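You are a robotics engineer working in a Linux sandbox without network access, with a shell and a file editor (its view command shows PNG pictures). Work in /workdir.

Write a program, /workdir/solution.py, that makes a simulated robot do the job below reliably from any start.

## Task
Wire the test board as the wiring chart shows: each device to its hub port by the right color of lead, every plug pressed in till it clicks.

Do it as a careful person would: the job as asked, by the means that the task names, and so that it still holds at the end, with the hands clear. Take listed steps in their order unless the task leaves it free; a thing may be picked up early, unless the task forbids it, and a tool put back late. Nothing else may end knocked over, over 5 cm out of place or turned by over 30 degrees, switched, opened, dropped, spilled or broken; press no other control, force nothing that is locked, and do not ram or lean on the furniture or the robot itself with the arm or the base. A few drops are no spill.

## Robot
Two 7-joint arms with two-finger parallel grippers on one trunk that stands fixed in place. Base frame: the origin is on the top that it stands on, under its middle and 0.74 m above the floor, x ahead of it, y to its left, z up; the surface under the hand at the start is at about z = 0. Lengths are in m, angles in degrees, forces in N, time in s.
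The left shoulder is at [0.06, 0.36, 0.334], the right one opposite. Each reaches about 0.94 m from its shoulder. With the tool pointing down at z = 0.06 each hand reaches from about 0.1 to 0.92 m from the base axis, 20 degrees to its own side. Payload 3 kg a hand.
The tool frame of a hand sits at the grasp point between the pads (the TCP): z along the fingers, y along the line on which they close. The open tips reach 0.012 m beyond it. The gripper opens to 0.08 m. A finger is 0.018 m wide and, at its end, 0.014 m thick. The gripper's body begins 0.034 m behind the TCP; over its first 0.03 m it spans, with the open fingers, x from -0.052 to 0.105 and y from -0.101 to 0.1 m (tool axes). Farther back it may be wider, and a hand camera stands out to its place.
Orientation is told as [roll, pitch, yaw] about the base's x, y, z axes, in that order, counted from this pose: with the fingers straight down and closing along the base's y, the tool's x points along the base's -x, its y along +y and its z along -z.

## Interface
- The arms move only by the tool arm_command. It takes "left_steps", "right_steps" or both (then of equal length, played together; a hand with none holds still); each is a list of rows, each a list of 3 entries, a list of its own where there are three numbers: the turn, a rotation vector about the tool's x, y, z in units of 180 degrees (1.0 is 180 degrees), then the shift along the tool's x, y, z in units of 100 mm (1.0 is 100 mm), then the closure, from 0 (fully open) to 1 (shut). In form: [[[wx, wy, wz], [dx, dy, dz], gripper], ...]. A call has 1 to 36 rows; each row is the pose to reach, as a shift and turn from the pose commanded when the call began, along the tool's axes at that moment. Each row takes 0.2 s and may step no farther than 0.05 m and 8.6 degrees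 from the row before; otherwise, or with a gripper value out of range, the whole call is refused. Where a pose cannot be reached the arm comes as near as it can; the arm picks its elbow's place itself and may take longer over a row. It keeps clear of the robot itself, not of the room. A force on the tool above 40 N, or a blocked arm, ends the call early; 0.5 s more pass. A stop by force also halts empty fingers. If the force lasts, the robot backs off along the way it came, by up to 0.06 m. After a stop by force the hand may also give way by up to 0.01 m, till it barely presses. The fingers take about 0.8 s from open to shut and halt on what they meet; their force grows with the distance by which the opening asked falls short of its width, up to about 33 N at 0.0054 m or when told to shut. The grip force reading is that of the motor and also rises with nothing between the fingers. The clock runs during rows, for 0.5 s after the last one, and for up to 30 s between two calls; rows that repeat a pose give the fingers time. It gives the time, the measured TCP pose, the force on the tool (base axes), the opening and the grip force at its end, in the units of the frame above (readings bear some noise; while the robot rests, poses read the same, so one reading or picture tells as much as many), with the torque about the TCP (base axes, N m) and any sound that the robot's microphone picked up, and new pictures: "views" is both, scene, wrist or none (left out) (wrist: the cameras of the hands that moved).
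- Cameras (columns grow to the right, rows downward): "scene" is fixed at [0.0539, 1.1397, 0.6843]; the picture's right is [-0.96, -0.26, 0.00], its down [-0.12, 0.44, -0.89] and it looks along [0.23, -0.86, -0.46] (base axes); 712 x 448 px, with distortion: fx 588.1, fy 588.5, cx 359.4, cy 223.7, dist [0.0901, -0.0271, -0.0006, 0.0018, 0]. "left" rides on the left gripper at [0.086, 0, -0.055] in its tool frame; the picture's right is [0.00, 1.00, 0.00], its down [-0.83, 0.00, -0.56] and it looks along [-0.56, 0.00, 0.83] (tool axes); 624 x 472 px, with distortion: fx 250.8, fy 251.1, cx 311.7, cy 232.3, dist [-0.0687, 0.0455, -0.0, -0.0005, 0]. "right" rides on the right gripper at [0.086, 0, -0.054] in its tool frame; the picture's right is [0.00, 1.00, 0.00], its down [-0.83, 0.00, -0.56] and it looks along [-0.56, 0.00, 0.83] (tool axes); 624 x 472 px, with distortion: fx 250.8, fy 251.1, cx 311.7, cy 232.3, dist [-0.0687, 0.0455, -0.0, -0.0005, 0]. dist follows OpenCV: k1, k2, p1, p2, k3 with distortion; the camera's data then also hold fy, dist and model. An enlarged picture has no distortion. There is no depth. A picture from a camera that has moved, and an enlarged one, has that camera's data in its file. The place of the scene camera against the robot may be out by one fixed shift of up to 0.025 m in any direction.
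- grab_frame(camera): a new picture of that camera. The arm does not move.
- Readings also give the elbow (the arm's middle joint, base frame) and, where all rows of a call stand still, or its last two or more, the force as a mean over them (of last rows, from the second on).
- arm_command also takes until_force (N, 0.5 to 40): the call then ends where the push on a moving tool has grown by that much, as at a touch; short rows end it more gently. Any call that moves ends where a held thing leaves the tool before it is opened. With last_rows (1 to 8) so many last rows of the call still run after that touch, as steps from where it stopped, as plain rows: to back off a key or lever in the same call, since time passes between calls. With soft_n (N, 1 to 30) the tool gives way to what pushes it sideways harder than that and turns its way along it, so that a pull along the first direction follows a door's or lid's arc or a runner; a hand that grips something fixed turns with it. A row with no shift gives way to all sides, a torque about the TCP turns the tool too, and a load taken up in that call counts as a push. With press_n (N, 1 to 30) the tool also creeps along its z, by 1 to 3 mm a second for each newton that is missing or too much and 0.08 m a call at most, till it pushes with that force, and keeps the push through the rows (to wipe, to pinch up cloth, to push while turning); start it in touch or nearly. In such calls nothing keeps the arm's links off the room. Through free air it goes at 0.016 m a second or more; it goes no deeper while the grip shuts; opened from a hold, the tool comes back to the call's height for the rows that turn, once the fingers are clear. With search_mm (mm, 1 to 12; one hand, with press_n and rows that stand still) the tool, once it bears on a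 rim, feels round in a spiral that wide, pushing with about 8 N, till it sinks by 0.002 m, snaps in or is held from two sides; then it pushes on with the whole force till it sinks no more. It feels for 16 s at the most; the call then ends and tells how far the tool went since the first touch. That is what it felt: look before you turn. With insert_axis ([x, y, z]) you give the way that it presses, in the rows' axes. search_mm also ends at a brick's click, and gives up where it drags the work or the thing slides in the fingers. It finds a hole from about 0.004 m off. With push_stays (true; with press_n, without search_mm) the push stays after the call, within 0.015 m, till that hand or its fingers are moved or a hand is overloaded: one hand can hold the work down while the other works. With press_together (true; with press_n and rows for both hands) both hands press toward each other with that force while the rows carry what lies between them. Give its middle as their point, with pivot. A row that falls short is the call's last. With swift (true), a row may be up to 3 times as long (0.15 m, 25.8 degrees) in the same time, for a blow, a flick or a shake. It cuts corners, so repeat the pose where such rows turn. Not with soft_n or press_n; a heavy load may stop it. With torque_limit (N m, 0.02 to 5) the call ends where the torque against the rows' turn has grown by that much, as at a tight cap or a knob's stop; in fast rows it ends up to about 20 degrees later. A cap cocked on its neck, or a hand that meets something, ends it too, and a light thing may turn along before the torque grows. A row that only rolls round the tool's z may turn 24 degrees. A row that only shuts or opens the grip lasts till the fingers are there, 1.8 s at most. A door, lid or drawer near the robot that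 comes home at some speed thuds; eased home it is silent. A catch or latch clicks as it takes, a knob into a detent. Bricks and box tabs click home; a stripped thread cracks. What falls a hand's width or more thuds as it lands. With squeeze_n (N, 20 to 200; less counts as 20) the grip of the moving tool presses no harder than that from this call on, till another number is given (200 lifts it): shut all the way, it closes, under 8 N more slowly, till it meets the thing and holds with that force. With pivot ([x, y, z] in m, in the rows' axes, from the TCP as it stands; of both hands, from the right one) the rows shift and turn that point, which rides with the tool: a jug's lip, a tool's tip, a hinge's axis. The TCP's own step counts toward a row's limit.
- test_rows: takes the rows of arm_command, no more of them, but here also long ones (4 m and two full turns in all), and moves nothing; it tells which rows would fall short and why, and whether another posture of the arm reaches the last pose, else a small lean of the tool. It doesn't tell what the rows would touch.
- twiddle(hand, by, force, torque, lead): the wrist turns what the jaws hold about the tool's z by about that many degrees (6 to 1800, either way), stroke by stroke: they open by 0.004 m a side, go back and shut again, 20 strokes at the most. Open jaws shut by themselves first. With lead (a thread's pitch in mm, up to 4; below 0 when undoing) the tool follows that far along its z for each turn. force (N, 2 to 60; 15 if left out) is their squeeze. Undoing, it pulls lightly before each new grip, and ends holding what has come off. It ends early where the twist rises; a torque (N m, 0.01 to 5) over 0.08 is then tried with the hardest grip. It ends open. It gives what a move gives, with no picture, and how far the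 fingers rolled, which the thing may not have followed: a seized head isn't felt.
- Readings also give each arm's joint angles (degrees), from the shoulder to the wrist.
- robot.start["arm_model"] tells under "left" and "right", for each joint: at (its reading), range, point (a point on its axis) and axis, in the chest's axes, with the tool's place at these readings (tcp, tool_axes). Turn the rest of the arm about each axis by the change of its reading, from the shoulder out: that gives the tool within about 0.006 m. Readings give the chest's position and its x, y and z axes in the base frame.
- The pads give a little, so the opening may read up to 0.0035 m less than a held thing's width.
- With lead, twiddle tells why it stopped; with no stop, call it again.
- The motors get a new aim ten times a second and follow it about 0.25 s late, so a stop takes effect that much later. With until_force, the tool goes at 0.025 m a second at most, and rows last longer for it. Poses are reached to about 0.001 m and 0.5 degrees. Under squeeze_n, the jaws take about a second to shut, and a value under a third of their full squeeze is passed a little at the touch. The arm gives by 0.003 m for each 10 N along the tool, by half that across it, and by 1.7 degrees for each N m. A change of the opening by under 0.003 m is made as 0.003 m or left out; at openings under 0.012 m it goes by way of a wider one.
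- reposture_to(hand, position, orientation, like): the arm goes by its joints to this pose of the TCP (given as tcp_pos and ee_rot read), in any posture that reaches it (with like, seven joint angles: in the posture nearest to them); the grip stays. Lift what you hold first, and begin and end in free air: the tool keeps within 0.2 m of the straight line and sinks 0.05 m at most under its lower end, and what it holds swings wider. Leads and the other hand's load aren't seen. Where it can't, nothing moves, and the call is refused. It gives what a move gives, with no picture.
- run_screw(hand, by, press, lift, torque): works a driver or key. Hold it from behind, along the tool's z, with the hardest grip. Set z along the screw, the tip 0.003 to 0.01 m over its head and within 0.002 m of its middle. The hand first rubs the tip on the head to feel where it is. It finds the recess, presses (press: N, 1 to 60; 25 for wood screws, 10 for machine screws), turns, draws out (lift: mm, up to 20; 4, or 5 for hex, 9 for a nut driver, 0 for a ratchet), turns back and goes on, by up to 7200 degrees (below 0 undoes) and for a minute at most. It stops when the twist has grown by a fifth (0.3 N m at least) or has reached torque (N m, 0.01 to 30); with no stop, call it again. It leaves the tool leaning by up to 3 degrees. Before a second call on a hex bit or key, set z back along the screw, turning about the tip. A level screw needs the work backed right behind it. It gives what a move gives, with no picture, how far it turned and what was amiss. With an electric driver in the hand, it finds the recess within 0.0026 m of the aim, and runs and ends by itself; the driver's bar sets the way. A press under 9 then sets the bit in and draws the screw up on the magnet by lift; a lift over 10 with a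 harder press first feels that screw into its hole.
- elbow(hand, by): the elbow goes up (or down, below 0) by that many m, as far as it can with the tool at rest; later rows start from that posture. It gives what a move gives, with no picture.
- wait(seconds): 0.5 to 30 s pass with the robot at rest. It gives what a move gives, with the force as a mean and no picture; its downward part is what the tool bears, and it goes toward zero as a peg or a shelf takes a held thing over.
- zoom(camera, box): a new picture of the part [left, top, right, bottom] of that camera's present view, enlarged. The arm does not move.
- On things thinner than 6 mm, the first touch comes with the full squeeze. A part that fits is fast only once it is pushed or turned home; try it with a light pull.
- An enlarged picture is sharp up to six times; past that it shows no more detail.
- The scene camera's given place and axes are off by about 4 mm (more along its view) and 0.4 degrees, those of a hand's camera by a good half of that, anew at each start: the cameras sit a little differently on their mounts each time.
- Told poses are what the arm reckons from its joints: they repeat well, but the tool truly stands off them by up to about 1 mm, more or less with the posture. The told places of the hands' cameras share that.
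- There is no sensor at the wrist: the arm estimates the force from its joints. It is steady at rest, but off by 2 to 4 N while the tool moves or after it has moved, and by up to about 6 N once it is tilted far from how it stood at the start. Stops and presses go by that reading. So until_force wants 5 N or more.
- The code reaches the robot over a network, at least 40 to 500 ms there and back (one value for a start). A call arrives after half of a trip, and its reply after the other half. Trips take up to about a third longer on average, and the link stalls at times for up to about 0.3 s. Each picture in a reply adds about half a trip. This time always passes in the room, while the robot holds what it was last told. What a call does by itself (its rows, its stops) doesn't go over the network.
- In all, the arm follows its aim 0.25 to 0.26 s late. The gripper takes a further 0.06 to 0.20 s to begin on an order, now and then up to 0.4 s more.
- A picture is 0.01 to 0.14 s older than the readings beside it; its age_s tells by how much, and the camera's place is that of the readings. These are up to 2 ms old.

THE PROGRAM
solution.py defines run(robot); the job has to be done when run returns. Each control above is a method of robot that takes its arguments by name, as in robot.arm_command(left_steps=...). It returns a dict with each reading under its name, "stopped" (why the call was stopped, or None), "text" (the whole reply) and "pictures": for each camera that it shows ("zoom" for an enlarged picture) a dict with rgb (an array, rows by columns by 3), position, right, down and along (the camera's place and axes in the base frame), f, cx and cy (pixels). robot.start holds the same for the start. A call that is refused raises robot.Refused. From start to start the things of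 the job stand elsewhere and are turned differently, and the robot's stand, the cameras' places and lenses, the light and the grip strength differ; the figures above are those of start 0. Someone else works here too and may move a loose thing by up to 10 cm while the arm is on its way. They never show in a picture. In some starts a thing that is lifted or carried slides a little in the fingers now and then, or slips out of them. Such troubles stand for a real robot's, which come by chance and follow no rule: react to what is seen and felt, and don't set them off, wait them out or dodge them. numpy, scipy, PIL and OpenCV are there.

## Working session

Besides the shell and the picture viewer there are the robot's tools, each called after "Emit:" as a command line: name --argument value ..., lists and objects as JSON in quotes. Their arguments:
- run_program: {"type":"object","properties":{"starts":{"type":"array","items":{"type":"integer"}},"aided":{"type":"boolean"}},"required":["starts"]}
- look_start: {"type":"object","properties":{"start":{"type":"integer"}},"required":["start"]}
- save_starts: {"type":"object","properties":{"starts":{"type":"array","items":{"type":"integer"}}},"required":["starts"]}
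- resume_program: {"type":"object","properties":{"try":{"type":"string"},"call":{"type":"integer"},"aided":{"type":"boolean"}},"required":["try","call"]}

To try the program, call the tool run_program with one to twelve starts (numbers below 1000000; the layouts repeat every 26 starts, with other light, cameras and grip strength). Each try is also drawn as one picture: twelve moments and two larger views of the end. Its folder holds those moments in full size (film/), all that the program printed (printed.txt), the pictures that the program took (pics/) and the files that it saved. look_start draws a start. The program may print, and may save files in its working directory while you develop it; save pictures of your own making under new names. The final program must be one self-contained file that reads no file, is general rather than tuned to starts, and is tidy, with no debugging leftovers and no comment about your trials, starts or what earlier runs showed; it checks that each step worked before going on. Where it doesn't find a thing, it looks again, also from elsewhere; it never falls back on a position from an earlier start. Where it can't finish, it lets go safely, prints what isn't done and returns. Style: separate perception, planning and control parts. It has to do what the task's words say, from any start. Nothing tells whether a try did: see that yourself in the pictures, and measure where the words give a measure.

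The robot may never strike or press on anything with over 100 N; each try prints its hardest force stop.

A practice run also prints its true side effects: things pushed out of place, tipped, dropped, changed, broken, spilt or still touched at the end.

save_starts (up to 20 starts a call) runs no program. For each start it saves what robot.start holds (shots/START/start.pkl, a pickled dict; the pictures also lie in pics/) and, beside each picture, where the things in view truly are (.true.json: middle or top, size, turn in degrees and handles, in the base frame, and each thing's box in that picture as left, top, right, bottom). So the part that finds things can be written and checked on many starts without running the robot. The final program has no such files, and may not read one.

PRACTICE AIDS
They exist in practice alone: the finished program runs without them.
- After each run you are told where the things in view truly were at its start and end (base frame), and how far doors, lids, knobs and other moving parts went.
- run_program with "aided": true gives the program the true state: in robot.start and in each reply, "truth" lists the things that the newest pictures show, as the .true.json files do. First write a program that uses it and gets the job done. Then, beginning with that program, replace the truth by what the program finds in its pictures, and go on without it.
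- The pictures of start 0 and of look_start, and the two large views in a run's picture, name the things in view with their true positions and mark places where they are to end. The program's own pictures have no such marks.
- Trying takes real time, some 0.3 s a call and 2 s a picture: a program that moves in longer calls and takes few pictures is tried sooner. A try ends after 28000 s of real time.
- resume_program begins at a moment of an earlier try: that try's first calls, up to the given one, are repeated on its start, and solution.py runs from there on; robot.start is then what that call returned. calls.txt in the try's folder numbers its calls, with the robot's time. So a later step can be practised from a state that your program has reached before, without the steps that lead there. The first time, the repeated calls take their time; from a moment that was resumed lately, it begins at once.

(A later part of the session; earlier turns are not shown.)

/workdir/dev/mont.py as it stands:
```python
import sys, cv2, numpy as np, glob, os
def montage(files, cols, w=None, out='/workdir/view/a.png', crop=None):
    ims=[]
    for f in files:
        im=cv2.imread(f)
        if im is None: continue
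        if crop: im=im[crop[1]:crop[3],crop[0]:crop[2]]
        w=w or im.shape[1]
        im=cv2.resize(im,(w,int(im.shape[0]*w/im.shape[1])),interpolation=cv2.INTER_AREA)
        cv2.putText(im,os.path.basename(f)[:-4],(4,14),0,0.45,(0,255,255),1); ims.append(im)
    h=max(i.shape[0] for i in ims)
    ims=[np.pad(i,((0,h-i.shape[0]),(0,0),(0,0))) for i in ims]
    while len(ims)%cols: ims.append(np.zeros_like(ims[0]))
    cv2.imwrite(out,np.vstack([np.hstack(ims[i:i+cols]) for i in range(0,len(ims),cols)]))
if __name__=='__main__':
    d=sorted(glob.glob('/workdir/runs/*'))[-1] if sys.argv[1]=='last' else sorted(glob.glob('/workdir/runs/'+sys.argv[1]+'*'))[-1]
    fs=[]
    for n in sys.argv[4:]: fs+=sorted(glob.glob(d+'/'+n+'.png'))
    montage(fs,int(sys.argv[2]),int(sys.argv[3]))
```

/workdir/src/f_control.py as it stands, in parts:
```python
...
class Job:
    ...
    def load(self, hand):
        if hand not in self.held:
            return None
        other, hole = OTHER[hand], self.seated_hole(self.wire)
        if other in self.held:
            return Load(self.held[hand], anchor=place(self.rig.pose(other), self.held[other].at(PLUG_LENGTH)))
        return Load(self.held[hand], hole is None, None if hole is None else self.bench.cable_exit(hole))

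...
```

```bash
cd /workdir && cat src/c_perception.py
```

```text
# ======================================================================================
# Perception
# ======================================================================================

class Picture:
    """A camera picture with its geometry.

    `mount` corrects the camera's told pose; `blockers` are balls that may block its view.
    """

    def __init__(self, data, gains=(1.0, 1.0, 1.0), mount=np.eye(4), blockers=np.zeros((0, 4))):
        self.blockers = blockers
        self.rgb = data["rgb"].astype(np.float32) * np.float32(gains)
        told = Rotation.from_matrix(np.column_stack([data["right"], data["down"], data["along"]]))
        self.told_pose = pose_of(told.as_matrix(), data["position"])
        self.pose = self.told_pose @ mount
        self.focal = np.array([data["f"], data.get("fy", data["f"])])
        self.centre = np.array([data["cx"], data["cy"]])
        self.distortion = np.array(data.get("dist", np.zeros(5)), float)
        self.size = np.array(self.rgb.shape[1::-1])

    @property
    def position(self):
        return self.pose[:3, 3]

    def seen_from(self, frame):
        """The same picture, with the camera's pose given in another frame."""
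        picture = copy(self)
        picture.pose = np.linalg.inv(frame) @ self.pose
        return picture

    def project(self, points, pose=None):
        local = unplace(self.pose if pose is None else pose, points)
        x, y = np.moveaxis(np.clip(local[..., :2] / np.maximum(local[..., 2:], 1e-3), -3, 3), -1, 0)
        k1, k2, p1, p2, k3 = self.distortion
        r2 = x * x + y * y
        radial = 1 + r2 * (k1 + r2 * (k2 + r2 * k3))
        return np.stack([x * radial + 2 * p1 * x * y + p2 * (r2 + 2 * x * x),
                         y * radial + 2 * p2 * x * y + p1 * (r2 + 2 * y * y)], -1) * self.focal + self.centre

    def shows(self, points, border=0):
        pixels = self.project(points)
        return np.all((pixels >= border) & (pixels <= self.size - 1 - border), axis=-1)

    def sees(self, points, border=15):
        """Whether points are in the picture, with nothing of the robot in front of them."""
        sight, centres = np.reshape(points, (-1, 3)) - self.position, self.blockers[:, :3] - self.position
        shares = np.clip(sight @ centres.T / np.sum(sight * sight, axis=1, keepdims=True), 0, 1)
        misses = np.linalg.norm(shares[..., None] * sight[:, None] - centres, axis=-1)
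        return self.shows(points, border) & np.all(misses > self.blockers[:, 3], axis=1)

    def undistorted(self, pixels):
        """Where the pixels' rays pass the plane one unit in front of the camera."""
        matrix = np.array([[self.focal[0], 0, self.centre[0]], [0, self.focal[1], self.centre[1]], [0, 0, 1]])
        return cv2.undistortPoints(np.reshape(pixels, (-1, 1, 2)).astype(float), matrix, self.distortion)[:, 0]

    def rays(self, pixels):
        ideal = self.undistorted(pixels)
        return unit(np.column_stack([ideal, np.ones(len(ideal))])) @ self.pose[:3, :3].T

    def on_level(self, pixels, height):
        rays = self.rays(pixels)
        return self.position + rays * ((height - self.position[2]) / np.minimum(rays[:, 2:], -1e-3))

    def sample(self, image, points):
        """What a per-pixel image holds at a two-dimensional array of points in space."""
        pixels = self.project(points).astype(np.float32)
        return cv2.remap(image, pixels, None, cv2.INTER_LINEAR, borderValue=0)

    def without(self, image, outlines, margin=2):
        """The image with the convex bodies around these point sets blanked out."""
        image, (rows, columns) = image.copy(), np.nonzero(image)
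        if len(rows) == 0:
            return image
        ideal, shares = self.undistorted(np.column_stack([columns, rows])), np.linspace(0, 1, 41)[:, None, None, None]
        for points in outlines:
            edges = unplace(self.pose, (shares * points[:, None] + (1 - shares) * points[None]).reshape(-1, 3))
            edges = edges[edges[:, 2] > 0.005]
            if len(np.unique(edges.round(4), axis=0)) > 2:
                hidden = depth_inside(convex_outline(edges[:, :2] / edges[:, 2:]), ideal) > -margin / self.focal[0]
                image[rows[hidden], columns[hidden]] = 0
        return image

    def tint(self, hue, tolerance=20):
        """How strongly each pixel has this hue: its chroma, or 0 for another hue or for grey."""
        found, saturation, value = cv2.split(cv2.cvtColor(self.rgb, cv2.COLOR_RGB2HSV))
        off = np.abs((found - hue + 180) % 360 - 180)
        gate = np.clip((tolerance - off) / 5, 0, 1) * np.clip((saturation - 0.12) / 0.1, 0, 1)
        return (saturation * value * gate).astype(np.float32)

    def lead_tint(self, colour):
        warm = colour in ("red", "yellow")  # these lie close to the hues of the hub and of the room
        dark = colour in ("green", "purple")
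        return self.tint(LEAD_HUES[colour], 14 if warm else 23) * (1.3 if dark else 1.0)


def convex_outline(points):
    return points[cv2.convexHull(np.float32(points), returnPoints=False)[:, 0]]


def depth_inside(outline, points):
    """How far points of a plane lie inside a convex outline; negative outside."""
    edges = np.roll(outline, -1, axis=0) - outline
    inward = unit(edges[:, ::-1] * [-1, 1])
    return np.min(points @ inward.T - np.sum(outline * inward, axis=1), axis=1)


def level_grid(centre, half_size, step):
    """A level square of points; rows run along x and columns along y."""
    xs, ys = (np.arange(-round(half / step), round(half / step) + 1) * step for half in np.broadcast_to(half_size, 2))
    return np.stack(np.meshgrid(xs, ys, [0.0], indexing="ij"), -1)[:, :, 0] + centre


def blobs(mask, least_area):
    count, labels, stats, _ = cv2.connectedComponentsWithStats(mask.astype(np.uint8))
    return [labels == i for i in range(1, count) if stats[i, cv2.CC_STAT_AREA] >= least_area]


def opened(mask, width):
    disc = cv2.getStructuringElement(cv2.MORPH_ELLIPSE, (width, width))
    return cv2.morphologyEx(mask.astype(np.uint8), cv2.MORPH_OPEN, disc)


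def white_balance(picture):
    """Channel gains that make the bench top grey and give it a brightness of 80."""
    grid = level_grid([0.3, 0.0, 0.0], (0.2, 0.5), 0.01)
    colours = picture.sample(picture.rgb, grid)[picture.shows(grid, 2)]
    return 80 / np.maximum(np.median(colours, axis=0), 1)


def orange_bars(picture, height):
    """Long orange things, taken to lie at this height: middle, direction, length and width."""
    bars = []
    mask = cv2.morphologyEx(np.uint8(picture.tint(HUB_HUE, 12) > 70), cv2.MORPH_CLOSE, np.ones((5, 5)))
    for blob in blobs(opened(mask, 3), 150):
        outline = max(cv2.findContours(blob.astype(np.uint8), cv2.RETR_EXTERNAL, cv2.CHAIN_APPROX_NONE)[0], key=len)
        points = picture.on_level(outline, height)
        middle, (length, width), direction = cv2.minAreaRect(np.float32(points[:, :2] * 1000))
        if length < width:
            length, width, direction = width, length, direction + 90
        bars.append((np.append(np.array(middle) / 1000, height), direction, length / 1000, width / 1000))
    return bars


def find_board(picture):
    """The board's rough pose, from the orange hub and the teal sensor beside it."""
    teal = picture.tint(SENSOR_HUE, 18)
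    for middle, direction, length, width in orange_bars(picture, Board.FACE_HEIGHT):
        if abs(length - Board.HUB_SIZE[1]) > 0.03 or abs(width - Board.HUB_SIZE[0]) > 0.025:
            continue
        for yaw in (direction - 90, direction + 90):
            board = Board(middle + 0.0085 * heading(yaw), (yaw + 180) % 360 - 180)
            face = place(board.pose, level_grid([0.09, 0.0, 0.0], (0.03, 0.02), 0.004))
            if np.mean(picture.sample(teal, face) > 25) > 0.4:
                return board
    return None


def ring_response(picture, centre, reach, step):
    """How much like a socket's metal ring the picture looks, on a grid around centre."""
    rim = Board.RING_RADII[0] + 0.003
    radius = np.linalg.norm(level_grid(np.zeros(3), rim, step), axis=-1)
    grid = level_grid(centre, reach + rim, step)
    patch = picture.sample(picture.rgb, grid)
    response = 0
    for ring in Board.RING_RADII:
        offset = (radius - ring) / 0.0006
        kernel = offset * np.exp(-offset ** 2 / 2) / np.maximum(radius, step)
        kernel = np.where(kernel > 0, kernel / kernel[kernel > 0].sum(), -kernel / kernel[kernel < 0].sum())
        response = response + np.linalg.norm(cv2.filter2D(patch, -1, kernel.astype(np.float32)), axis=-1)
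    cut = len(radius) // 2
    return response[cut:-cut, cut:-cut], grid[cut:-cut, cut:-cut]


def find_rings(picture, board, reach=0.014):
    """The pixels of the sockets that the picture shows clearly, by their number on the board."""
    step, found = 0.0004, {}
    for hole, centre in enumerate(board.holes):
        if not picture.shows(centre, 20):
            continue
        response, grid = ring_response(picture, centre, reach, step)
        row, column = np.unravel_index(np.argmax(response), response.shape)
        if min(row, column) == 0 or max(row, column) == len(response) - 1 or response[row, column] < 60:
            continue
        point = grid[row, column].copy()
        for axis, (a, b, c) in enumerate((response[row - 1:row + 2, column], response[row, column - 1:column + 2])):
            point[axis] += step * (a - c) / (2 * (a - 2 * b + c) - 1e-9)
        found[hole] = picture.project(point)
    return found


def calibrate(sightings, board):
    """Fit the board's pose and one camera's mount to rings seen from several poses.

    Returns the board, the mount and the misses of the rings, in pixels.
    """
    def unpack(x):
        mount = pose_of(Rotation.from_rotvec(x[4:7]).as_matrix(), x[7:])
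        return Board(x[:3], np.degrees(x[3])), mount

    def misses(x):
        fitted, mount = unpack(x)
        return np.vstack([picture.project(fitted.holes[list(rings)], picture.told_pose @ mount) - list(rings.values())
                          for picture, rings in sightings])

    def residuals(x):
        errors = misses(x).ravel() / 0.4
        expected = np.r_[(x[2] - Board.FACE_HEIGHT) / 0.0005, x[4:7] / 0.004, x[7:] / 0.002]
        return np.r_[errors / (1 + (errors / 2) ** 2) ** 0.375, expected]

    start = np.r_[board.pose[:3, 3], np.radians(board.yaw), np.zeros(6)]
    x = least_squares(residuals, start, x_scale=0.001).x
    return (*unpack(x), np.linalg.norm(misses(x), axis=1))


def find_chart(picture):
    """The chart's pose, from the hub that is drawn on it."""
    (y0, z0), (y1, z1) = Chart.BAR
    orange = cv2.GaussianBlur(np.clip(picture.tint(HUB_HUE, 12) / 80, 0, 1), (0, 0), 1.0)
    face = np.stack(np.meshgrid(np.arange(y0 - 0.02, y1 + 0.02, 0.003), np.arange(z0 - 0.012, z1 + 0.012, 0.002)), -1)
    inside = np.all((face > [y0, z0]) & (face < [y1, z1]), axis=-1)

    def mismatch(x):
        return (picture.sample(orange, Chart(*x).on_face(face).reshape(*inside.shape, 3)) - inside).ravel()

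    for middle, direction, length, _ in orange_bars(picture, (z0 + z1) / 2):
        if abs(length - (y1 - y0)) > 0.04:
            continue
        yaw = direction + 90 if heading(direction + 90) @ (middle - picture.position) > 0 else direction - 90
        x = np.append((middle - Chart(0, 0, yaw).on_face([0, (z0 + z1) / 2])[0])[:2], yaw)
        for _ in range(8):
            steps = np.diag([0.001, 0.001, 0.3])
            slopes = np.column_stack([(mismatch(x + step) - mismatch(x - step)) / 2 for step in steps])
            x = x - steps @ np.clip(np.linalg.lstsq(slopes, mismatch(x), rcond=None)[0], -4, 4)
        if np.mean(mismatch(x) ** 2) < 0.2:
            return Chart(*x)
    return None


def read_chart(picture, chart):
    """The wires that the chart asks for: each colour has one dot on a device and one on a port."""
    spot = np.array(list(product((-0.002, 0.0, 0.002), repeat=2)))
    tints = [picture.lead_tint(colour) for colour in LEAD_HUES]
    places = []
    for dots in (Chart.DEVICE_DOTS, Chart.PORT_DOTS):
        points = np.array([chart.on_face(spot + dot) for dot in dots])
        strength = np.array([np.minimum(picture.sample(tint, points), 50).mean(axis=1) for tint in tints])
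        colours, chosen = linear_sum_assignment(-strength)
        if strength[colours, chosen].min() < 20:
            return None
        places.append(chosen)
    return [Wire(colour, int(device), int(port)) for colour, device, port in zip(LEAD_HUES, *places)]


def find_bins(picture, hidden):
    """Points on the rims of the parts bins: red things that are far bigger than a plug."""
    grid = level_grid([0.4, 0.0, 0.06], (0.4, 0.7), 0.002)
    red = picture.sample(picture.without(picture.lead_tint("red"), hidden), grid) > 40
    rims = np.vstack([np.zeros((0, 3))] + [grid[blob] for blob in blobs(opened(red, 5), 300)])
    return np.unique(np.round(rims / 0.02), axis=0) * 0.02


def plug_template(yaw, step):
    """A plug seen from above, for matching: coloured body and boot, none of it on nut and pin."""
    grid = level_grid(np.zeros(3), 0.034, step)
    behind, aside = BODY_MIDDLE - grid @ heading(yaw), np.abs(grid @ heading(yaw + 90))
    radius = np.interp(behind, [0.0195, 0.02, 0.0395, 0.043, 0.053, 0.062, 0.0625],
                       [-1, 0.007, 0.007, 0.0045, 0.003, 0.0015, -1])
    body = aside < radius
    around = (aside > np.maximum(radius, -0.003) + 0.002) & (aside < 0.014) & (behind > 0.008) & (behind < 0.056)
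    return ((body * 1.0 - around * 0.7) / body.sum()).astype(np.float32)


def spot_plugs(picture, tint, centre, half_size, height=PLUG_RADIUS):
    """Plug-shaped patches in a tint image, taken to lie level at this height; the best first."""
    step, reach = 0.001, 50
    grid = level_grid([centre[0], centre[1], height], np.add(half_size, reach * step), step)
    top = np.clip(picture.sample(tint, grid) / 45 - 0.3, 0, 1)
    yaws = np.arange(0, 360, 15)
    templates = [plug_template(yaw, step) for yaw in yaws]
    found = []
    for blob in blobs(opened(top > 0.6, 9), 60):
        cells = np.argwhere(blob)
        if len(cells) > 2500:
            continue
        window = tuple(slice(max(low - reach, 0), high + reach) for low, high in zip(cells.min(0), cells.max(0)))
        scores = np.array([cv2.filter2D(top[window], -1, template) for template in templates]) * blob[window]
        while scores.max() > 0.45:
            k, row, column = np.unravel_index(np.argmax(scores), scores.shape)
            middle = grid[window][row, column]
            found.append(Plug(middle + BODY_MIDDLE * heading(yaws[k]), heading(yaws[k]), float(scores.max())))
            scores[:, np.linalg.norm(grid[window] - middle, axis=-1) < 0.014] = 0
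    return sorted(found, key=lambda plug: -plug.match)


def plug_outlines(picture, plug):
    """The outline of each part of a plug in the picture, the farthest part first."""
    side = axes_from(plug.axis, picture.position - plug.middle + 1e-6)
    angles = np.linspace(0, 2 * np.pi, 16, endpoint=False)
    circle = np.column_stack([np.cos(angles), np.sin(angles)]) @ side[:, :2].T * 1.01
    camera = (plug.tip - picture.position) @ plug.axis
    outlines = []
    for front, back, front_radius, back_radius, coloured in sorted(
            PLUG_PARTS, key=lambda part: -max(part[0] - camera, camera - part[1])):
        pixels = picture.project(np.vstack([plug.at(front) + front_radius * circle, plug.at(back) + back_radius * circle]))
        outlines.append((convex_outline(pixels), coloured))
    return outlines


def plug_cover(picture, plug, pixels, blur):
    """The share of each pixel that the plug's coloured part would fill."""
    inside = np.full(len(pixels), -np.inf)
    for outline, coloured in plug_outlines(picture, plug):
        depth = depth_inside(outline, pixels)
        inside = np.maximum(inside, depth) if coloured else np.minimum(inside, -depth)
    return 0.5 + 0.5 * np.tanh(0.8 * inside / blur)


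def plug_evidence(picture, tint, plug, blur_width):
    """Pixels around a plug's expected place, how coloured they are, and the blur in pixels."""
    scale = picture.focal[0] / unplace(picture.pose, plug.middle)[2]
    blur, margin = max(blur_width * scale, 0.7), (0.003 + 2 * blur_width) * scale
    ends = picture.project(plug.at(np.array([0.014, 0.050])))
    pad = PLUG_RADIUS * scale * 1.3 + margin
    low, high = np.maximum(ends.min(0) - pad, 0), np.minimum(ends.max(0) + pad, picture.size - 1)
    stride = max(int(0.0007 * scale), 1)
    pixels = np.mgrid[int(low[0]):int(high[0]):stride, int(low[1]):int(high[1]):stride].reshape(2, -1).T
    if len(pixels) < 50:
        return None
    ahead = Plug(plug.tip + 0.002 * plug.axis, plug.axis)
    near = np.max([depth_inside(outline, pixels) for outline, _ in plug_outlines(picture, ahead)], axis=0) > -margin
    cable = unit(ends[1] - ends[0])
    pixels = pixels[near & ((pixels - ends[1]) @ cable < margin + PLUG_RADIUS * scale * abs(
        unit(plug.middle - picture.position) @ plug.axis))]
    inside = plug_cover(picture, plug, pixels, blur) > 0.6
    if inside.sum() < 10:
        return None
    level = max(np.percentile(tint[pixels[inside, 1], pixels[inside, 0]], 60), 20)
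    share = cv2.GaussianBlur(np.clip(tint / (0.7 * level), 0, 1), (0, 0), max(blur * blur - 0.5, 0.01) ** 0.5)
    return pixels, share[pixels[:, 1], pixels[:, 0]], blur


def fit_plug(views, guess, side, spread, anchor=None):
    """Fit a plug's pose to (picture, tint) pairs.

    The pose is expected to differ from `anchor` (or the guess) by about `spread`: shifts along
    `side`, across it and along the plug, then tilts toward `side` and across it.
    """
    anchor = anchor or guess
    frame = axes_from(anchor.axis, side)
    sizes = np.array([0.001, 0.001, 0.001, 3.0, 3.0])
    spread = np.asarray(spread, float) / sizes

    def plug_at(x):
        axis = unit(frame @ np.append(np.radians(x[3:] * sizes[3:]), 1))
        return Plug(anchor.middle + frame @ (x[:3] * sizes[:3]) + BODY_MIDDLE * axis, axis)

    def errors(x, evidence):
        plug = plug_at(x)
        return [plug_cover(picture, plug, pixels, blur) - share for picture, (pixels, share, blur) in evidence]

    lean = guess.axis @ frame
    x = np.r_[(guess.middle - anchor.middle) @ frame, np.degrees(lean[:2] / max(lean[2], 0.3))] / sizes
    for blur_width, rounds in ((0.002, 4), (0.001, 3), (0.0005, 4)):
        evidence = [(picture, plug_evidence(picture, tint, plug_at(x), blur_width)) for picture, tint in views]
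        if any(seen is None for _, seen in evidence):
            return Plug(guess.tip, guess.axis, 0.0)
        for _ in range(rounds):
            now = errors(x, evidence)
            weights = np.concatenate([np.sqrt(3000 / len(e) / (1 + (e / 0.35) ** 2)) for e in now])
            now = np.concatenate(now)
            slopes = np.column_stack([(np.concatenate(errors(x + 0.1 * e, evidence)) - now) / 0.1 for e in np.eye(5)])
            system = np.vstack([slopes * weights[:, None], np.diag(1 / spread), 0.3 * np.eye(5)])
            target = np.r_[now * weights, x / spread, np.zeros(5)]
            x = x - np.clip(np.linalg.lstsq(system, target, rcond=None)[0], -3, 3)
    plug = plug_at(x)
    overlaps = []
    for picture, (pixels, share, blur) in evidence:
        cover = plug_cover(picture, plug, pixels, blur)
        overlaps.append(np.minimum(cover, share).sum() / np.maximum(cover, share).sum())
    plug.match = float(min(overlaps))
    return plug


def cable_points(picture, tint, centre, half_size, plugs):
    """Places on the table where a lead of this tint lies, apart from the given plugs."""
    tint = picture.without(tint, [plug.outline() for plug in plugs])
    grid = level_grid([centre[0], centre[1], CABLE_RADIUS], half_size, 0.001)
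    points = grid[picture.sample(tint, grid) > 22]
    return flat(np.unique(np.round(points / 0.004), axis=0) * 0.004) + CABLE_RADIUS * UP


def between_pads(plug, grip):
    """A plug in tool axes, once the closing fingers have centred it at `grip` behind its tip."""
    axis = unit(plug.axis * [1, 0, 1])
    return Plug(plug.at(grip) * [1, 0, 1] + grip * axis, axis)


def fit_held_plug(pictures, colour, expected, tool, trusted=False):
    """Fit a plug between the pads: it may have slid and turned in the plane between them.

    One picture tells little about tilt, so a trusted tilt is kept unless the picture is clearly against it.
    """
    views = [(picture, picture.lead_tint(colour)) for picture in pictures]
    side = np.cross(tool[:3, 1], expected.axis)
    best = expected
    for pitch, slide in product((0, -25, 25), (0.0, -0.008, 0.008)):
        moved = pose_of(turn(tool[:3, 1], pitch), tool[:3, 3] + slide * expected.axis) @ pose_of(np.eye(3), -tool[:3, 3])
        plug = fit_plug(views, expected.placed(moved), side, (0.002, 0.0003, 0.002, 6, 0.5), expected)
        best = plug if best is expected or plug.match > best.match + 0.02 else best
        if best.match > 0.8:
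            break
    if trusted:
        steady = fit_plug(views, expected, side, (0.0002, 0.0003, 0.002, 0.5, 0.5))
        best = steady if steady.match > best.match - 0.035 else best
    if len(pictures) == 1:  # nor does it tell much about the distance from the camera
        ray = unit(best.middle - pictures[0].position)
        best = Plug(best.tip - ray * ((best.middle - expected.middle) @ ray), best.axis, best.match)
    return best


def find_hanging_plug(picture, colour, nut, facing):
    """A plug that hangs with its nut near this point, seen by a camera that faces it from the side."""
    tint = 2 * picture.lead_tint(colour)  # a plug's side gets about half the light that its top does
    wall = pose_of(axes_from(-facing, -UP), nut)
    expected, fits = Plug(nut - NUT_GRIP * UP, -UP), []
    for depth in (0.0, 0.025, -0.025):
        for spot in spot_plugs(picture.seen_from(wall), tint, np.zeros(3), 0.06, depth)[:3]:
            if spot.axis[0] > 0.8:
                fits.append(fit_plug([(picture, tint)], spot.placed(wall), facing, (0.02, 0.02, 0.02, 0.5, 8), expected))
        if any(plug.match > 0.8 for plug in fits):
            break
    return max((plug for plug in fits if plug.match > 0.7), key=lambda plug: plug.match, default=None)


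def lead_image(bench, picture, colour):
    """The tint of a lead's colour, without the other things that have it too."""
    alike = {"red": (Board.KNOBS[0], Board.KNOBS[2]), "yellow": (Board.HUB, Board.DEVICES[0], Board.KNOBS[1], Board.KNOBS[3])}
    hidden = bench.board.outlines(alike.get(colour, ())) + [bench.chart.outline()]
    hidden += [bench.seated_plug(hole).outline() for hole in bench.seated if bench.seated[hole] == colour]
    return picture.without(picture.lead_tint(colour), hidden)


def fit_lying_plug(bench, picture, tint, spot):
    """Fit a plug to a patch of the picture: level on whatever is under it, or else propped up."""
    for height in (Board.FACE_HEIGHT, Board.FACE_HEIGHT + Board.PLATE[1][2], 0.0):
        middle = picture.on_level(picture.project(spot.middle), height + PLUG_RADIUS)[0]
        if bench.height_under(middle) > height - 0.001:
            break
    level = fit_plug([(picture, tint)], Plug(middle + BODY_MIDDLE * spot.axis, spot.axis), UP, (0.0002, 0.01, 0.01, 0.5, 20))
    if level.match > 0.7:
        return level
    propped = fit_plug([(picture, tint)], level, UP, (0.003, 0.01, 0.01, 15, 20))
    return propped if propped.match > level.match + 0.1 and min(propped.tip[2], propped.middle[2]) > 0 else level


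def note_leads(bench, picture, centre, half_size):
    """Bring what is known of the loose plugs and cables up to date, in a square around centre."""
    def out_of_sight(points):
        return ~picture.sees(points) | (np.abs(np.reshape(points, (-1, 3)) - centre)[:, :2].max(axis=1) > half_size)

    def is_new(plug, known):
        return all(np.linalg.norm(other.at(np.linspace(0, 0.07, 15)) - plug.middle, axis=1).min() > 0.011 for other in known)

    for colour in LEAD_HUES:
        count = 2 - list(bench.seated.values()).count(colour)
        if count == 0:
            continue
        tint, plugs = lead_image(bench, picture, colour), []
        for spot in spot_plugs(picture, tint, centre, half_size):
            if len(plugs) < count and spot.match > 0.55 and bench.has_room_for(spot.middle) and is_new(spot, plugs):
                plug = fit_lying_plug(bench, picture, tint, spot)
                if plug.match > 0.62 and picture.sees(plug.middle)[0] and is_new(plug, plugs):
                    plugs.append(plug)
        unseen = [plug for plug in bench.loose[colour] if out_of_sight(plug.middle)[0] and is_new(plug, plugs)]
        bench.loose[colour] = (plugs + unseen)[:count]
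        cable = cable_points(picture, tint, centre, half_size, bench.loose[colour])
        bench.cables[colour] = np.vstack([cable[bench.has_room_for(cable)], bench.cables[colour][out_of_sight(bench.cables[colour])]])


def cable_at_hole(picture, bench, hole, colour, held):
    """Where cables seem to lie on a socket or beside it, counted from its middle."""
    grid = level_grid(bench.board.holes[hole] + CABLE_RADIUS * UP, 0.024, 0.001)
    plugs = [bench.seated_plug(seated).outline() for seated in bench.seated] + [held.outline()]
    points = [np.zeros((0, 3))]
    for seen in set(bench.seated.values()) | {colour}:
        if (seen, hole) != ("yellow", bench.board.device_hole(0)):  # that device is yellow itself
            points.append(grid[picture.sample(picture.without(picture.lead_tint(seen), plugs), grid) > 35])
    return flat(np.vstack(points) - bench.board.holes[hole])


def shows_seated(picture, bench, hole):
    """Whether the picture has the right colour where the body of a seated plug should be."""
    body = bench.seated_plug(hole).middle + box_grid([-0.005, -0.005, -0.007], [0.005, 0.005, 0.007], 0.0025)
    return np.mean(picture.sample(picture.lead_tint(bench.seated[hole]), body[None]) > 12) > 0.45


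def note_bins(bench, picture):
    rims = find_bins(picture, bench.board.outlines(Board.KNOBS) + [bench.chart.outline()])
    bench.bins = np.unique(np.vstack([bench.bins, rims]), axis=0)
```

```bash
cd /workdir && cat dev/hooks.py dev/main_full.py dev/main_x.py dev/ed.py dev/lay.py dev/summ.py; ls runs | tail -15; ls /tmp/*.py /tmp/*.pkl
```

```text
import pickle, time as _time, os, json
np.set_printoptions(precision=4, suppress=True, linewidth=200)
DEV = dict(n=0, pics=[], truth=[], t0=_time.process_time(), log=open('log.txt', 'w'), job=None)
def dev_log(*a):
    print(*a, file=DEV['log'], flush=True)
def dev_note(*a):
    dev_log('   ', *[round(x, 4) if isinstance(x, float) else x for x in a])
def dev_call(rig, control, arguments):
    DEV['n'] += 1
    s = rig.state
    if 'truth' in s and s.get('pictures'):
        t = s['truth']; DEV['truth'] = t['things'] if isinstance(t, dict) else t
    if control in ('wait', 'grab_frame', 'zoom') or 'views' in arguments: return
    h = arguments.get('hand') or ('left' if 'left_steps' in arguments else 'right')
    extra = [l for l in s['text'].split('\n') if l.strip() and not l.startswith(('left_', 'right_', 'chest', 'time', 'left joints', 'right joints'))]
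    opts = {k: v for k, v in arguments.items() if k in ('until_force', 'press_n', 'search_mm')}
    dev_log(DEV['n'], 't%.0f' % s['time'], control[:3], h[0], s[h + '_tcp_pos'], [round(v) for v in s[h + '_joint angles']], 'F', s[h + '_force'], 'gap', s[h + '_finger_gap'], opts or '', str(s['stopped'] or '')[:60], ' '.join(extra)[:120])
def dev_picture(job, hand, blockers, data):
    k = len(DEV['pics'])
    cv2.imwrite('p%03d.png' % k, data['rgb'][:, :, ::-1])
    DEV['pics'].append(dict(data={a: b for a, b in data.items() if a != 'rgb'}, hand=hand, gains=job.gains[hand], mount=job.mounts[hand], pose=job.rig.pose(hand), blockers=blockers, truth=DEV['truth'], call=DEV['n']))
    dev_log('    pic', k, hand, 'call', DEV['n'])
def dev_plug(job, tag, colour, plug, pose=None):
    txt = ''
    ts = [t for t in DEV['truth'] if t['name'] == colour + ' plug']
    if ts:
        t = min(ts, key=lambda t: np.linalg.norm(t['centre'] - plug.at(0.0265)))
        txt = 'err %s tilt %s/%.1f' % (((plug.at(0.0265) - t['centre']) * 1000).round(1), t.get('tilt'), angle_between(plug.axis, -UP))
    p = plug if pose is None else plug.seen_from(pose)
    dev_log('   ', tag, colour, 'm%.2f' % plug.match, 'tip', (p.tip * 1000).round(1), 'axis', p.axis.round(3), txt)
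def dev_dump(job, name):
    b = job.bench
    pickle.dump(dict(board=(b.board.pose[:3, 3], b.board.yaw), chart=b.chart.pose, bins=b.bins, seated=dict(b.seated), cables=dict(b.cables),
        loose={c: [(p.tip, p.axis, p.match) for p in v] for c, v in b.loose.items()}, wires=[(w.colour, w.device, w.port) for w in job.wires],
        gains=job.gains, mounts=job.mounts, boards={h: (x.pose[:3, 3], x.yaw) for h, x in job.boards.items()}, closure=dict(job.rig.closure), held={h: (p.tip, p.axis) for h, p in job.held.items()}, wire=job.wire and job.wire.colour, failures=job.failures,
        start={k: v for k, v in DEV['start'].items() if k != 'pictures'}), open(name, 'wb'))
def dev_end(job):
    pickle.dump(DEV['pics'], open('pics.pkl', 'wb'))
    try: dev_dump(job, 'bench.pkl')
    except Exception as e: dev_log('no dump', e)
    print('calls', DEV['n'], 'pics', len(DEV['pics']), 'cpu %.0f' % (_time.process_time() - DEV['t0']), 'seated', len(job.bench.seated))
def dev_load(job, path):
    D = pickle.load(open(path, 'rb')); b = job.bench
    DEV['start'] = D['start']
    b.board = Board(*D['board']); b.chart = Chart(0, 0, 0); b.chart.pose = D['chart']; b.bins = D['bins']; b.seated = D['seated']; b.cables = D['cables']
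    b.loose = {c: [Plug(*p) for p in v] for c, v in D['loose'].items()}
    job.wires = [Wire(*w) for w in D['wires']]; job.gains = D['gains']; job.mounts = D['mounts']; job.boards = {h: Board(*v) for h, v in D['boards'].items()}
    job.rig.closure = D['closure']; job.held = {h: Plug(*p) for h, p in D.get('held', {}).items()}
    job.wire = next((w for w in job.wires if w.colour == D.get('wire')), None); job.failures = D.get('failures', 0)
def dev_step(job):
    dev_dump(job, 'step%03d.pkl' % DEV['n']); pickle.dump(DEV['pics'], open('pics.pkl', 'wb'))
    dev_log('STEP call', DEV['n'], 't%.0f' % job.rig.state['time'], job.wire and job.wire.colour, {h: ((p.tip * 1000).round(1), p.axis.round(2)) for h, p in job.held.items()}, job.bench.seated)
def dev_setback(trouble):
    import traceback
    dev_note('SETBACK', trouble)
    if not isinstance(trouble, Trouble): dev_log(traceback.format_exc())
_run = run
def run(robot):
    if 'arm_model' not in robot.start:
        robot.start = {**pickle.load(open('/workdir/shots/0/start.pkl', 'rb')), **robot.start}
    _run(robot)
def dev_main(job):
    DEV['start'] = job.rig.robot.start
def dev_main(job):
    DEV['start'] = job.rig.robot.start
    job.survey()
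    job.wires=[w for w in job.wires if w.colour=='yellow']
    def watch(escort):
        hand,pose,holder=escort.catching.hand,escort.catching.pose,escort.end.hand
        job.rig.set_fingers(hand, OPEN); job.park(hand); job.lift(holder); job.travel(holder, escort.path[0]); job.travel(hand, escort.catching.ready)
        for back,up,pitch in ((0.045,0,0),(0.045,0.05,0),(0.05,0.085,0),(0.04,0.075,20),(0.02,0.085,30)):
            p=shifted(backed_off(pose,back),up*UP)@pose_of(turn([0,1,0],pitch),[0,0,0])
            try: job.move_straight(hand,p)
            except Trouble as t: dev_note(t)
            job.rig.wait(6)
            pictures = {side: job.picture(side, data) for side, data in job.rig.snapshots().items() if side in HANDS}
            plug = find_hanging_plug(pictures[hand], pictures[OTHER[hand]], 'yellow', pose[:3, 3], pose[:3, 2])
            dev_note('CATCHER',hand,back,up,pitch,pose[:3,3].tolist(),pose[:3,2].tolist())
            if plug: dev_plug(job,'hanging','yellow',plug,pose)
        raise KeyError
    job.catch=watch
    try: job.wire_up()
    except KeyError: pass
    raise Trouble('end')
def sub(path, *pairs):
    s=open(path).read()
    for a,b in pairs:
        assert s.count(a)==1,(path,a[:70],s.count(a))
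        s=s.replace(a,b)
    open(path,'w').write(s)
def between(path,a,b):
    s=open(path).read(); i=s.index(a); return s[i:s.index(b,i)]
C,D,P,F='/workdir/src/c_perception.py','/workdir/src/d_planning.py','/workdir/src/e_planner.py','/workdir/src/f_control.py'
import sys,pickle,json,time,glob
exec(''.join(open(f).read() for f in sorted(glob.glob('/workdir/src/[a-e]_*.py'))))
np.set_printoptions(precision=3,suppress=True,linewidth=170)
def layout(i):
    s=pickle.load(open(f'/workdir/shots/{i}/start.pkl','rb'))
    T=[]
    for c in ('scene','left','right'):
        for t in json.load(open(f'/workdir/shots/{i}/pics/000_{c}.true.json'))['things']:
            if not any(u['name']==t['name'] and u.get('centre')==t.get('centre') for u in T): T.append(t)
    return s,T
def rundir(prefix): return sorted(glob.glob('/workdir/runs/'+prefix+'*'),key=lambda d:(d[:17],len(d)))[-1] if prefix!='last' else sorted(glob.glob('/workdir/runs/*'))[-1]
def load_pic(d,k):
    m=pickle.load(open(d+'/pics.pkl','rb'))[k]; data=dict(m['data'],rgb=cv2.imread(d+'/p%03d.png'%k)[:,:,::-1])
    p=Picture(data,m['gains'],m['mount'],m['blockers']); p.meta=m; return p
def load_bench(d,name='bench.pkl'):
    D=pickle.load(open(d+'/'+name,'rb')); b=Bench(); b.board=Board(*D['board']); b.chart=Chart(0,0,0); b.chart.pose=D['chart']; b.bins=D['bins']; b.seated=D['seated']; b.cables=D['cables']
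    b.loose={c:[Plug(*p) for p in v] for c,v in D['loose'].items()}
    return b,D
import sys,glob,re
for d in sorted(glob.glob('/workdir/runs/'+sys.argv[1]+'*'),key=lambda d:int(d.split('start')[-1])):
    out=[]; last=''
    for l in open(d+'/log.txt'):
        if l.startswith('STEP'):
            w=l.split(); last='%s@%s'%(w[4],w[2])
        if l.strip().startswith('fetch'): m=re.search(r"\['([^\[]*)\[[^\]]*\] (\d)",l); out.append('|'+(m.group(1).strip()+('*' if m.group(2)=='1' else '') if m else 'none'))
        if 'SETBACK' in l: out.append('!!(%s %s)'%(last,l.split('SETBACK')[1].strip()[:70]))
        if l.strip().startswith('sweep'): out.append('SW' if 'None' not in l else 'noSW')
        if 'heard: snap' in l: out.append('ok')
        if re.search(r'heard: (?!snap)',l): out.append('['+l.split('heard:')[1][:25].strip()+']')
    print(d.split('/')[-1],' '.join(out))
031_start0
031_start11
031_start7
032_start12
032_start13
032_start14
032_start15
032_start16
032_start17
032_start18
032_start19
032_start20
032_start21
032_start23
032_start24
/tmp/a.py
/tmp/c.py
/tmp/cases.pkl
/tmp/e1.py
/tmp/e2.py
/tmp/f_control_old.py
/tmp/g.py
/tmp/h.py
/tmp/h0.py
/tmp/h1.py
/tmp/h2.py
/tmp/h3.py
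/tmp/h4.py
/tmp/h5.py
/tmp/h5_0.pkl
/tmp/h5_1.pkl
/tmp/h6.py
/tmp/hang.pkl
/tmp/ins.py
/tmp/ins2.py
/tmp/ins3.py
/tmp/ko.py
/tmp/ring.py
/tmp/t.py
/tmp/t1.py
/tmp/t2.py
/tmp/t3.py
/tmp/t4.py
/tmp/t5.py
/tmp/t6.py
/tmp/t7.py
/tmp/v.py
```

```bash
cd /workdir && python3 dev/summ.py 032; cat /tmp/h2.py; cat /tmp/g.py
```

```text
032_start12 |0.6 green right !!(green@80 the hanging green plug is not to be seen) !!(green@108 the hanging green plug is not to be seen) !!(green@134 the hanging green plug is not to be seen) !!(green@197 the hanging green plug is not to be seen) !!(green@225 the hanging green plug is not to be seen) !!(green@251 the hanging green plug is not to be seen) !!(green@315 the hanging green plug is not to be seen) !!(green@343 the hanging green plug is not to be seen) !!(green@369 the hanging green plug is not to be seen) !!(green@433 the hanging green plug is not to be seen) !!(green@461 the hanging green plug is not to be seen) !!(green@487 the hanging green plug is not to be seen) !!(green@550 the hanging green plug is not to be seen) !!(green@578 the hanging green plug is not to be seen) !!(green@603 the hanging green plug is not to be seen) !!(green@666 the hanging green plug is not to be seen) !!(green@694 the hanging green plug is not to be seen) |2.7 blue left ok !!(blue@824 the blue plug does not click in) !!(blue@858 the blue plug does not click in) !!(blue@924 the blue plug does not click in) SW ok |4.5 yellow left SW ok ok |5.3 red left ok ok |8.4 purple left* |8.4 purple left* |2.3 purple right !!(purple@1313 the hanging purple plug is not to be seen) !!(purple@1341 the hanging purple plug is not to be seen) !!(purple@1413 the hanging purple plug is not to be seen) !!(purple@1441 the hanging purple plug is not to be seen) !!(purple@1466 the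 hanging purple plug is not to be seen) !!(purple@1531 the hanging purple plug is not to be seen) !!(purple@1558 the hanging purple plug is not to be seen) !!(purple@1583 the hanging purple plug is not to be seen) !!(purple@1669 the hanging purple plug is not to be seen) !!(purple@1696 the hanging purple plug is not to be seen) !!(purple@1721 the hanging purple plug is not to be seen) !!(purple@1811 the hanging purple plug is not to be seen) !!(purple@1838 the hanging purple plug is not to be seen) !!(purple@1863 the right hand cannot catch the hanging purple plug) !!(purple@1977 the hanging purple plug is not to be seen) !!(purple@2004 the hanging purple plug is not to be seen)
032_start13 |0.9 green right ok ok |4.6 blue left ok ok |4.2 yellow left ok ok |4.8 purple right ok ok |6.6 red left ok ok
032_start14 |0.9 green right ok ok |0.9 purple right SW ok ok |2.6 blue left ok ok |4.2 yellow left ok ok |3.5 red left ok ok
032_start15 |2.6 blue left ok ok |3.0 purple right ok ok |3.5 green right !!(green@305 the hanging green plug is not to be seen) !!(green@333 the hanging green plug is not to be seen) !!(green@416 the hanging green plug is not to be seen) !!(green@443 the hanging green plug is not to be seen) !!(green@468 the hanging green plug is not to be seen) !!(green@533 the hanging green plug is not to be seen) !!(green@560 the hanging green plug is not to be seen) !!(green@585 the hanging green plug is not to be seen) !!(green@650 the hanging green plug is not to be seen) !!(green@677 the hanging green plug is not to be seen) !!(green@702 the hanging green plug is not to be seen) !!(green@767 the hanging green plug is not to be seen) !!(green@794 the hanging green plug is not to be seen) !!(green@819 the hanging green plug is not to be seen) !!(green@884 the hanging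 green plug is not to be seen) !!(green@911 the hanging green plug is not to be seen) !!(green@936 the hanging green plug is not to be seen) |5.0 yellow left SW ok ok |6.2 red left ok ok
032_start16 |1.2 green right !!(green@80 the hanging green plug is not to be seen) !!(green@108 the hanging green plug is not to be seen) !!(green@190 the hanging green plug is not to be seen) !!(green@218 the hanging green plug is not to be seen) !!(green@243 the hanging green plug is not to be seen) !!(green@307 the hanging green plug is not to be seen) !!(green@335 the hanging green plug is not to be seen) !!(green@360 the hanging green plug is not to be seen) !!(green@424 the hanging green plug is not to be seen) !!(green@452 the hanging green plug is not to be seen) !!(green@477 the hanging green plug is not to be seen) !!(green@541 the hanging green plug is not to be seen) !!(green@569 the hanging green plug is not to be seen) !!(green@594 the hanging green plug is not to be seen) !!(green@657 the hanging green plug is not to be seen) !!(green@685 the hanging green plug is not to be seen) !!(green@710 the hanging green plug is not to be seen) |1.1 purple right ok ok |3.0 blue left ok ok |7.5 red right ok ok |6.9 yellow left SW ok ok
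032_start17 |3.3 purple right ok ok |5.1 green right !!(green@198 the hanging green plug is not to be seen) ok ok |5.7 blue left ok ok |4.7 yellow left ok ok |7.2 red left ok ok
032_start18 |1.3 green right !!(green@81 the hanging green plug is not to be seen) !!(green@109 the hanging green plug is not to be seen) !!(green@134 the hanging green plug is not to be seen) !!(green@199 the hanging green plug is not to be seen) !!(green@227 the hanging green plug is not to be seen) !!(green@252 the hanging green plug is not to be seen) !!(green@315 the hanging green plug is not to be seen) !!(green@343 the hanging green plug is not to be seen) !!(green@368 the hanging green plug is not to be seen) !!(green@432 the hanging green plug is not to be seen) !!(green@460 the hanging green plug is not to be seen) !!(green@485 the hanging green plug is not to be seen) !!(green@548 the hanging green plug is not to be seen) !!(green@576 the hanging green plug is not to be seen) !!(green@601 the hanging green plug is not to be seen) !!(green@665 the hanging green plug is not to be seen) !!(green@693 the hanging green plug is not to be seen) [thud] |1.3 purple right ok ok |6.4 blue left ok ok |10.7 red right ok ok |10.2 yellow left* ok ok
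032_start19 |0.6 green right ok ok |1.5 purple right ok ok |2.6 blue left ok ok |4.6 yellow left SW ok ok |5.1 red left ok ok
032_start20 |1.1 green right ok ok |2.9 blue left ok ok |3.2 yellow left SW ok ok |4.2 red left ok ok |5.4 purple right ok ok
032_start21 |0.9 green right !!(green@79 the hanging green plug is not to be seen) !!(green@107 the hanging green plug is not to be seen) !!(green@133 the hanging green plug is not to be seen) !!(green@196 the hanging green plug is not to be seen) !!(green@224 the hanging green plug is not to be seen) !!(green@250 the hanging green plug is not to be seen) !!(green@314 the hanging green plug is not to be seen) !!(green@342 the hanging green plug is not to be seen) !!(green@368 the hanging green plug is not to be seen) !!(green@431 the hanging green plug is not to be seen) !!(green@459 the hanging green plug is not to be seen) !!(green@484 the hanging green plug is not to be seen) !!(green@548 the hanging green plug is not to be seen) !!(green@576 the hanging green plug is not to be seen) !!(green@602 the hanging green plug is not to be seen) !!(green@665 the hanging green plug is not to be seen) !!(green@693 the hanging green plug is not to be seen) |3.0 blue left ok ok |4.0 yellow left SW ok ok |3.8 red left ok ok |5.9 purple right ok ok
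032_start23 |1.6 green right !!(green@80 the hanging green plug is not to be seen) !!(green@108 the hanging green plug is not to be seen) !!(green@190 the hanging green plug is not to be seen) !!(green@218 the hanging green plug is not to be seen) !!(green@243 the hanging green plug is not to be seen) !!(green@308 the hanging green plug is not to be seen) !!(green@336 the hanging green plug is not to be seen) !!(green@361 the hanging green plug is not to be seen) !!(green@424 the hanging green plug is not to be seen) !!(green@452 the hanging green plug is not to be seen) !!(green@477 the hanging green plug is not to be seen) !!(green@540 the hanging green plug is not to be seen) !!(green@568 the hanging green plug is not to be seen) !!(green@593 the hanging green plug is not to be seen) !!(green@657 the hanging green plug is not to be seen) !!(green@685 the hanging green plug is not to be seen) !!(green@710 the hanging green plug is not to be seen) |4.3 red right !!(red@783 the left hand fell short of its aim: None) !!(red@814 the left hand fell short of its aim: stopped in row 2 (left hand): the) !!(red@855 the right hand cannot catch the hanging red plug) !!(red@933 the right hand cannot catch the hanging red plug) !!(red@973 the right hand cannot catch the hanging red plug) !!(red@1010 the right hand cannot catch the hanging red plug) !!(red@1087 the right hand cannot catch the hanging red plug) !!(red@1127 the right hand cannot catch the hanging red plug) !!(red@1164 the right hand cannot catch the hanging red plug) !!(red@1241 the right hand cannot catch the hanging red plug) !!(red@1281 the right hand cannot catch the hanging red plug) !!(red@1319 the right hand cannot catch the hanging red plug) !!(red@1396 the right hand cannot catch the hanging red plug) !!(red@1436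 the right hand cannot catch the hanging red plug) !!(red@1473 the right hand cannot catch the hanging red plug) !!(red@1549 the right hand cannot catch the hanging red plug) !!(red@1589 the right hand cannot catch the hanging red plug) |4.4 blue right ok ok |8.3 purple right ok ok |none !!(purple@1838 no plug can be picked up) |none !!(None@1839 no plug can be picked up) |none !!(None@1852 no plug can be picked up) |none !!(None@1861 no plug can be picked up) |none !!(None@1884 no plug can be picked up) |none !!(None@1896 no plug can be picked up) |none !!(None@1908 no plug can be picked up) |none !!(None@1917 no plug can be picked up) |none !!(None@1940 no plug can be picked up) |none !!(None@1952 no plug can be picked up)
032_start24 |1.1 green right !!(green@80 the hanging green plug is not to be seen) !!(green@108 the hanging green plug is not to be seen) !!(green@133 the hanging green plug is not to be seen) ok ok |1.5 purple right ok ok |5.7 red right ok ok |6.2 blue right ok ok |none !!(blue@592 no plug can be picked up) |none !!(None@593 no plug can be picked up) |none !!(None@614 no plug can be picked up) |none !!(None@622 no plug can be picked up) |none !!(None@645 no plug can be picked up) |none !!(None@657 no plug can be picked up) |none !!(None@678 no plug can be picked up) |none !!(None@686 no plug can be picked up) |none !!(None@709 no plug can be picked up) |none !!(None@721 no plug can be picked up)
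exec(open('/workdir/dev/lay.py').read())
from collections import defaultdict
items=pickle.load(open('/tmp/hang.pkl','rb')); R=defaultdict(list); cnt=defaultdict(int)
for d,k,col,pose,c,tilt in items:
    cnt[d,col]+=1
    if cnt[d,col]>4: continue
    p=load_pic(d,k); plug=find_hanging_plug(p,col,pose[:3,3],pose[:3,2])
    off=(c-0.0155*UP-pose[:3,3])@pose[:3,:3]*1000
    if plug is None: print('none',d[-7:],k,col,off.round(0),tilt); continue
    e=(plug.at(0.0265)-c)@pose[:3,:3]*1000; R[col].append(np.r_[e,plug.match,off])
    if np.abs(e).max()>7: print('off',d[-7:],k,col,e.round(1),round(plug.match,2),off.round(0),tilt)
for c in R: A=np.array(R[c]); print(c,len(A),'mean',A.mean(0).round(2),'sd',A.std(0).round(2),'minmatch',A[:,3].min().round(2))
exec(open('/workdir/dev/lay.py').read())
def report(b,P):
    out=[]
    for c in LEAD_HUES:
        best=[]
        for pl in b.loose[c]:
            for h in HANDS:
                for aw in (False,True):
                    g=P.grasps(h,pl,aw)
                    if g: best.append((float(g[0].cost)+7*aw,h[0]+('*' if aw else ''),g[0],pl))
        best.sort(key=lambda x:x[0]); d=''
        if best:
            g,pl=best[0][2:]; a=pl.seen_from(g.pose).axis; d='(s%.0f p%.0f)'%(np.degrees(np.arcsin(a[1])),np.degrees(np.arcsin(a[2])))
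        out.append('%s %s%s'%(c[0],' '.join('%s%.1f'%(h,v) for v,h,_,_ in best[:2]) or 'NONE',d))
    return ' | '.join(out)
if __name__=='__main__':
  for i in range(12):
    d=f'/workdir/runs/028_start{i}'; b,D=load_bench(d,sorted(glob.glob(d+'/step*'))[0].split('/')[-1]); P=Planner(D['start'],b); t=time.time()
    print(i,report(b,P),'%.1fs'%(time.time()-t),flush=True)
  b,D=load_bench('/workdir/runs/028_start0','step594.pkl'); print(report(b,Planner(D['start'],b)))
```

```bash
cd /workdir && cat > /tmp/v23.py <<'EOF'
exec(open('/workdir/dev/lay.py').read())
exec(open('/workdir/dev/mont.py').read())
fs=[]
for s in (23,24):
    d=f'/workdir/runs/032_start{s}'
    M=pickle.load(open(d+'/pics.pkl','rb'))
    ks=[k for k,m in enumerate(M) if m['hand']=='right' and m['pose'][2,3]>0.4 and abs(m['pose'][1,3]+0.27)<0.02]
    print(s,ks[:3],len(M))
    fs.append(d+'/p%03d.png'%ks[0])
montage(fs,2,624)
EOF
python3 /tmp/v23.py
```

```text
Traceback (most recent call last):
  File "/tmp/v23.py", line 2, in <module>
    exec(open('/workdir/dev/mont.py').read())
    ~~~~^^^^^^^^^^^^^^^^^^^^^^^^^^^^^^^^^^^^^
  File "<string>", line 16, in <module>
IndexError: list index out of range
```

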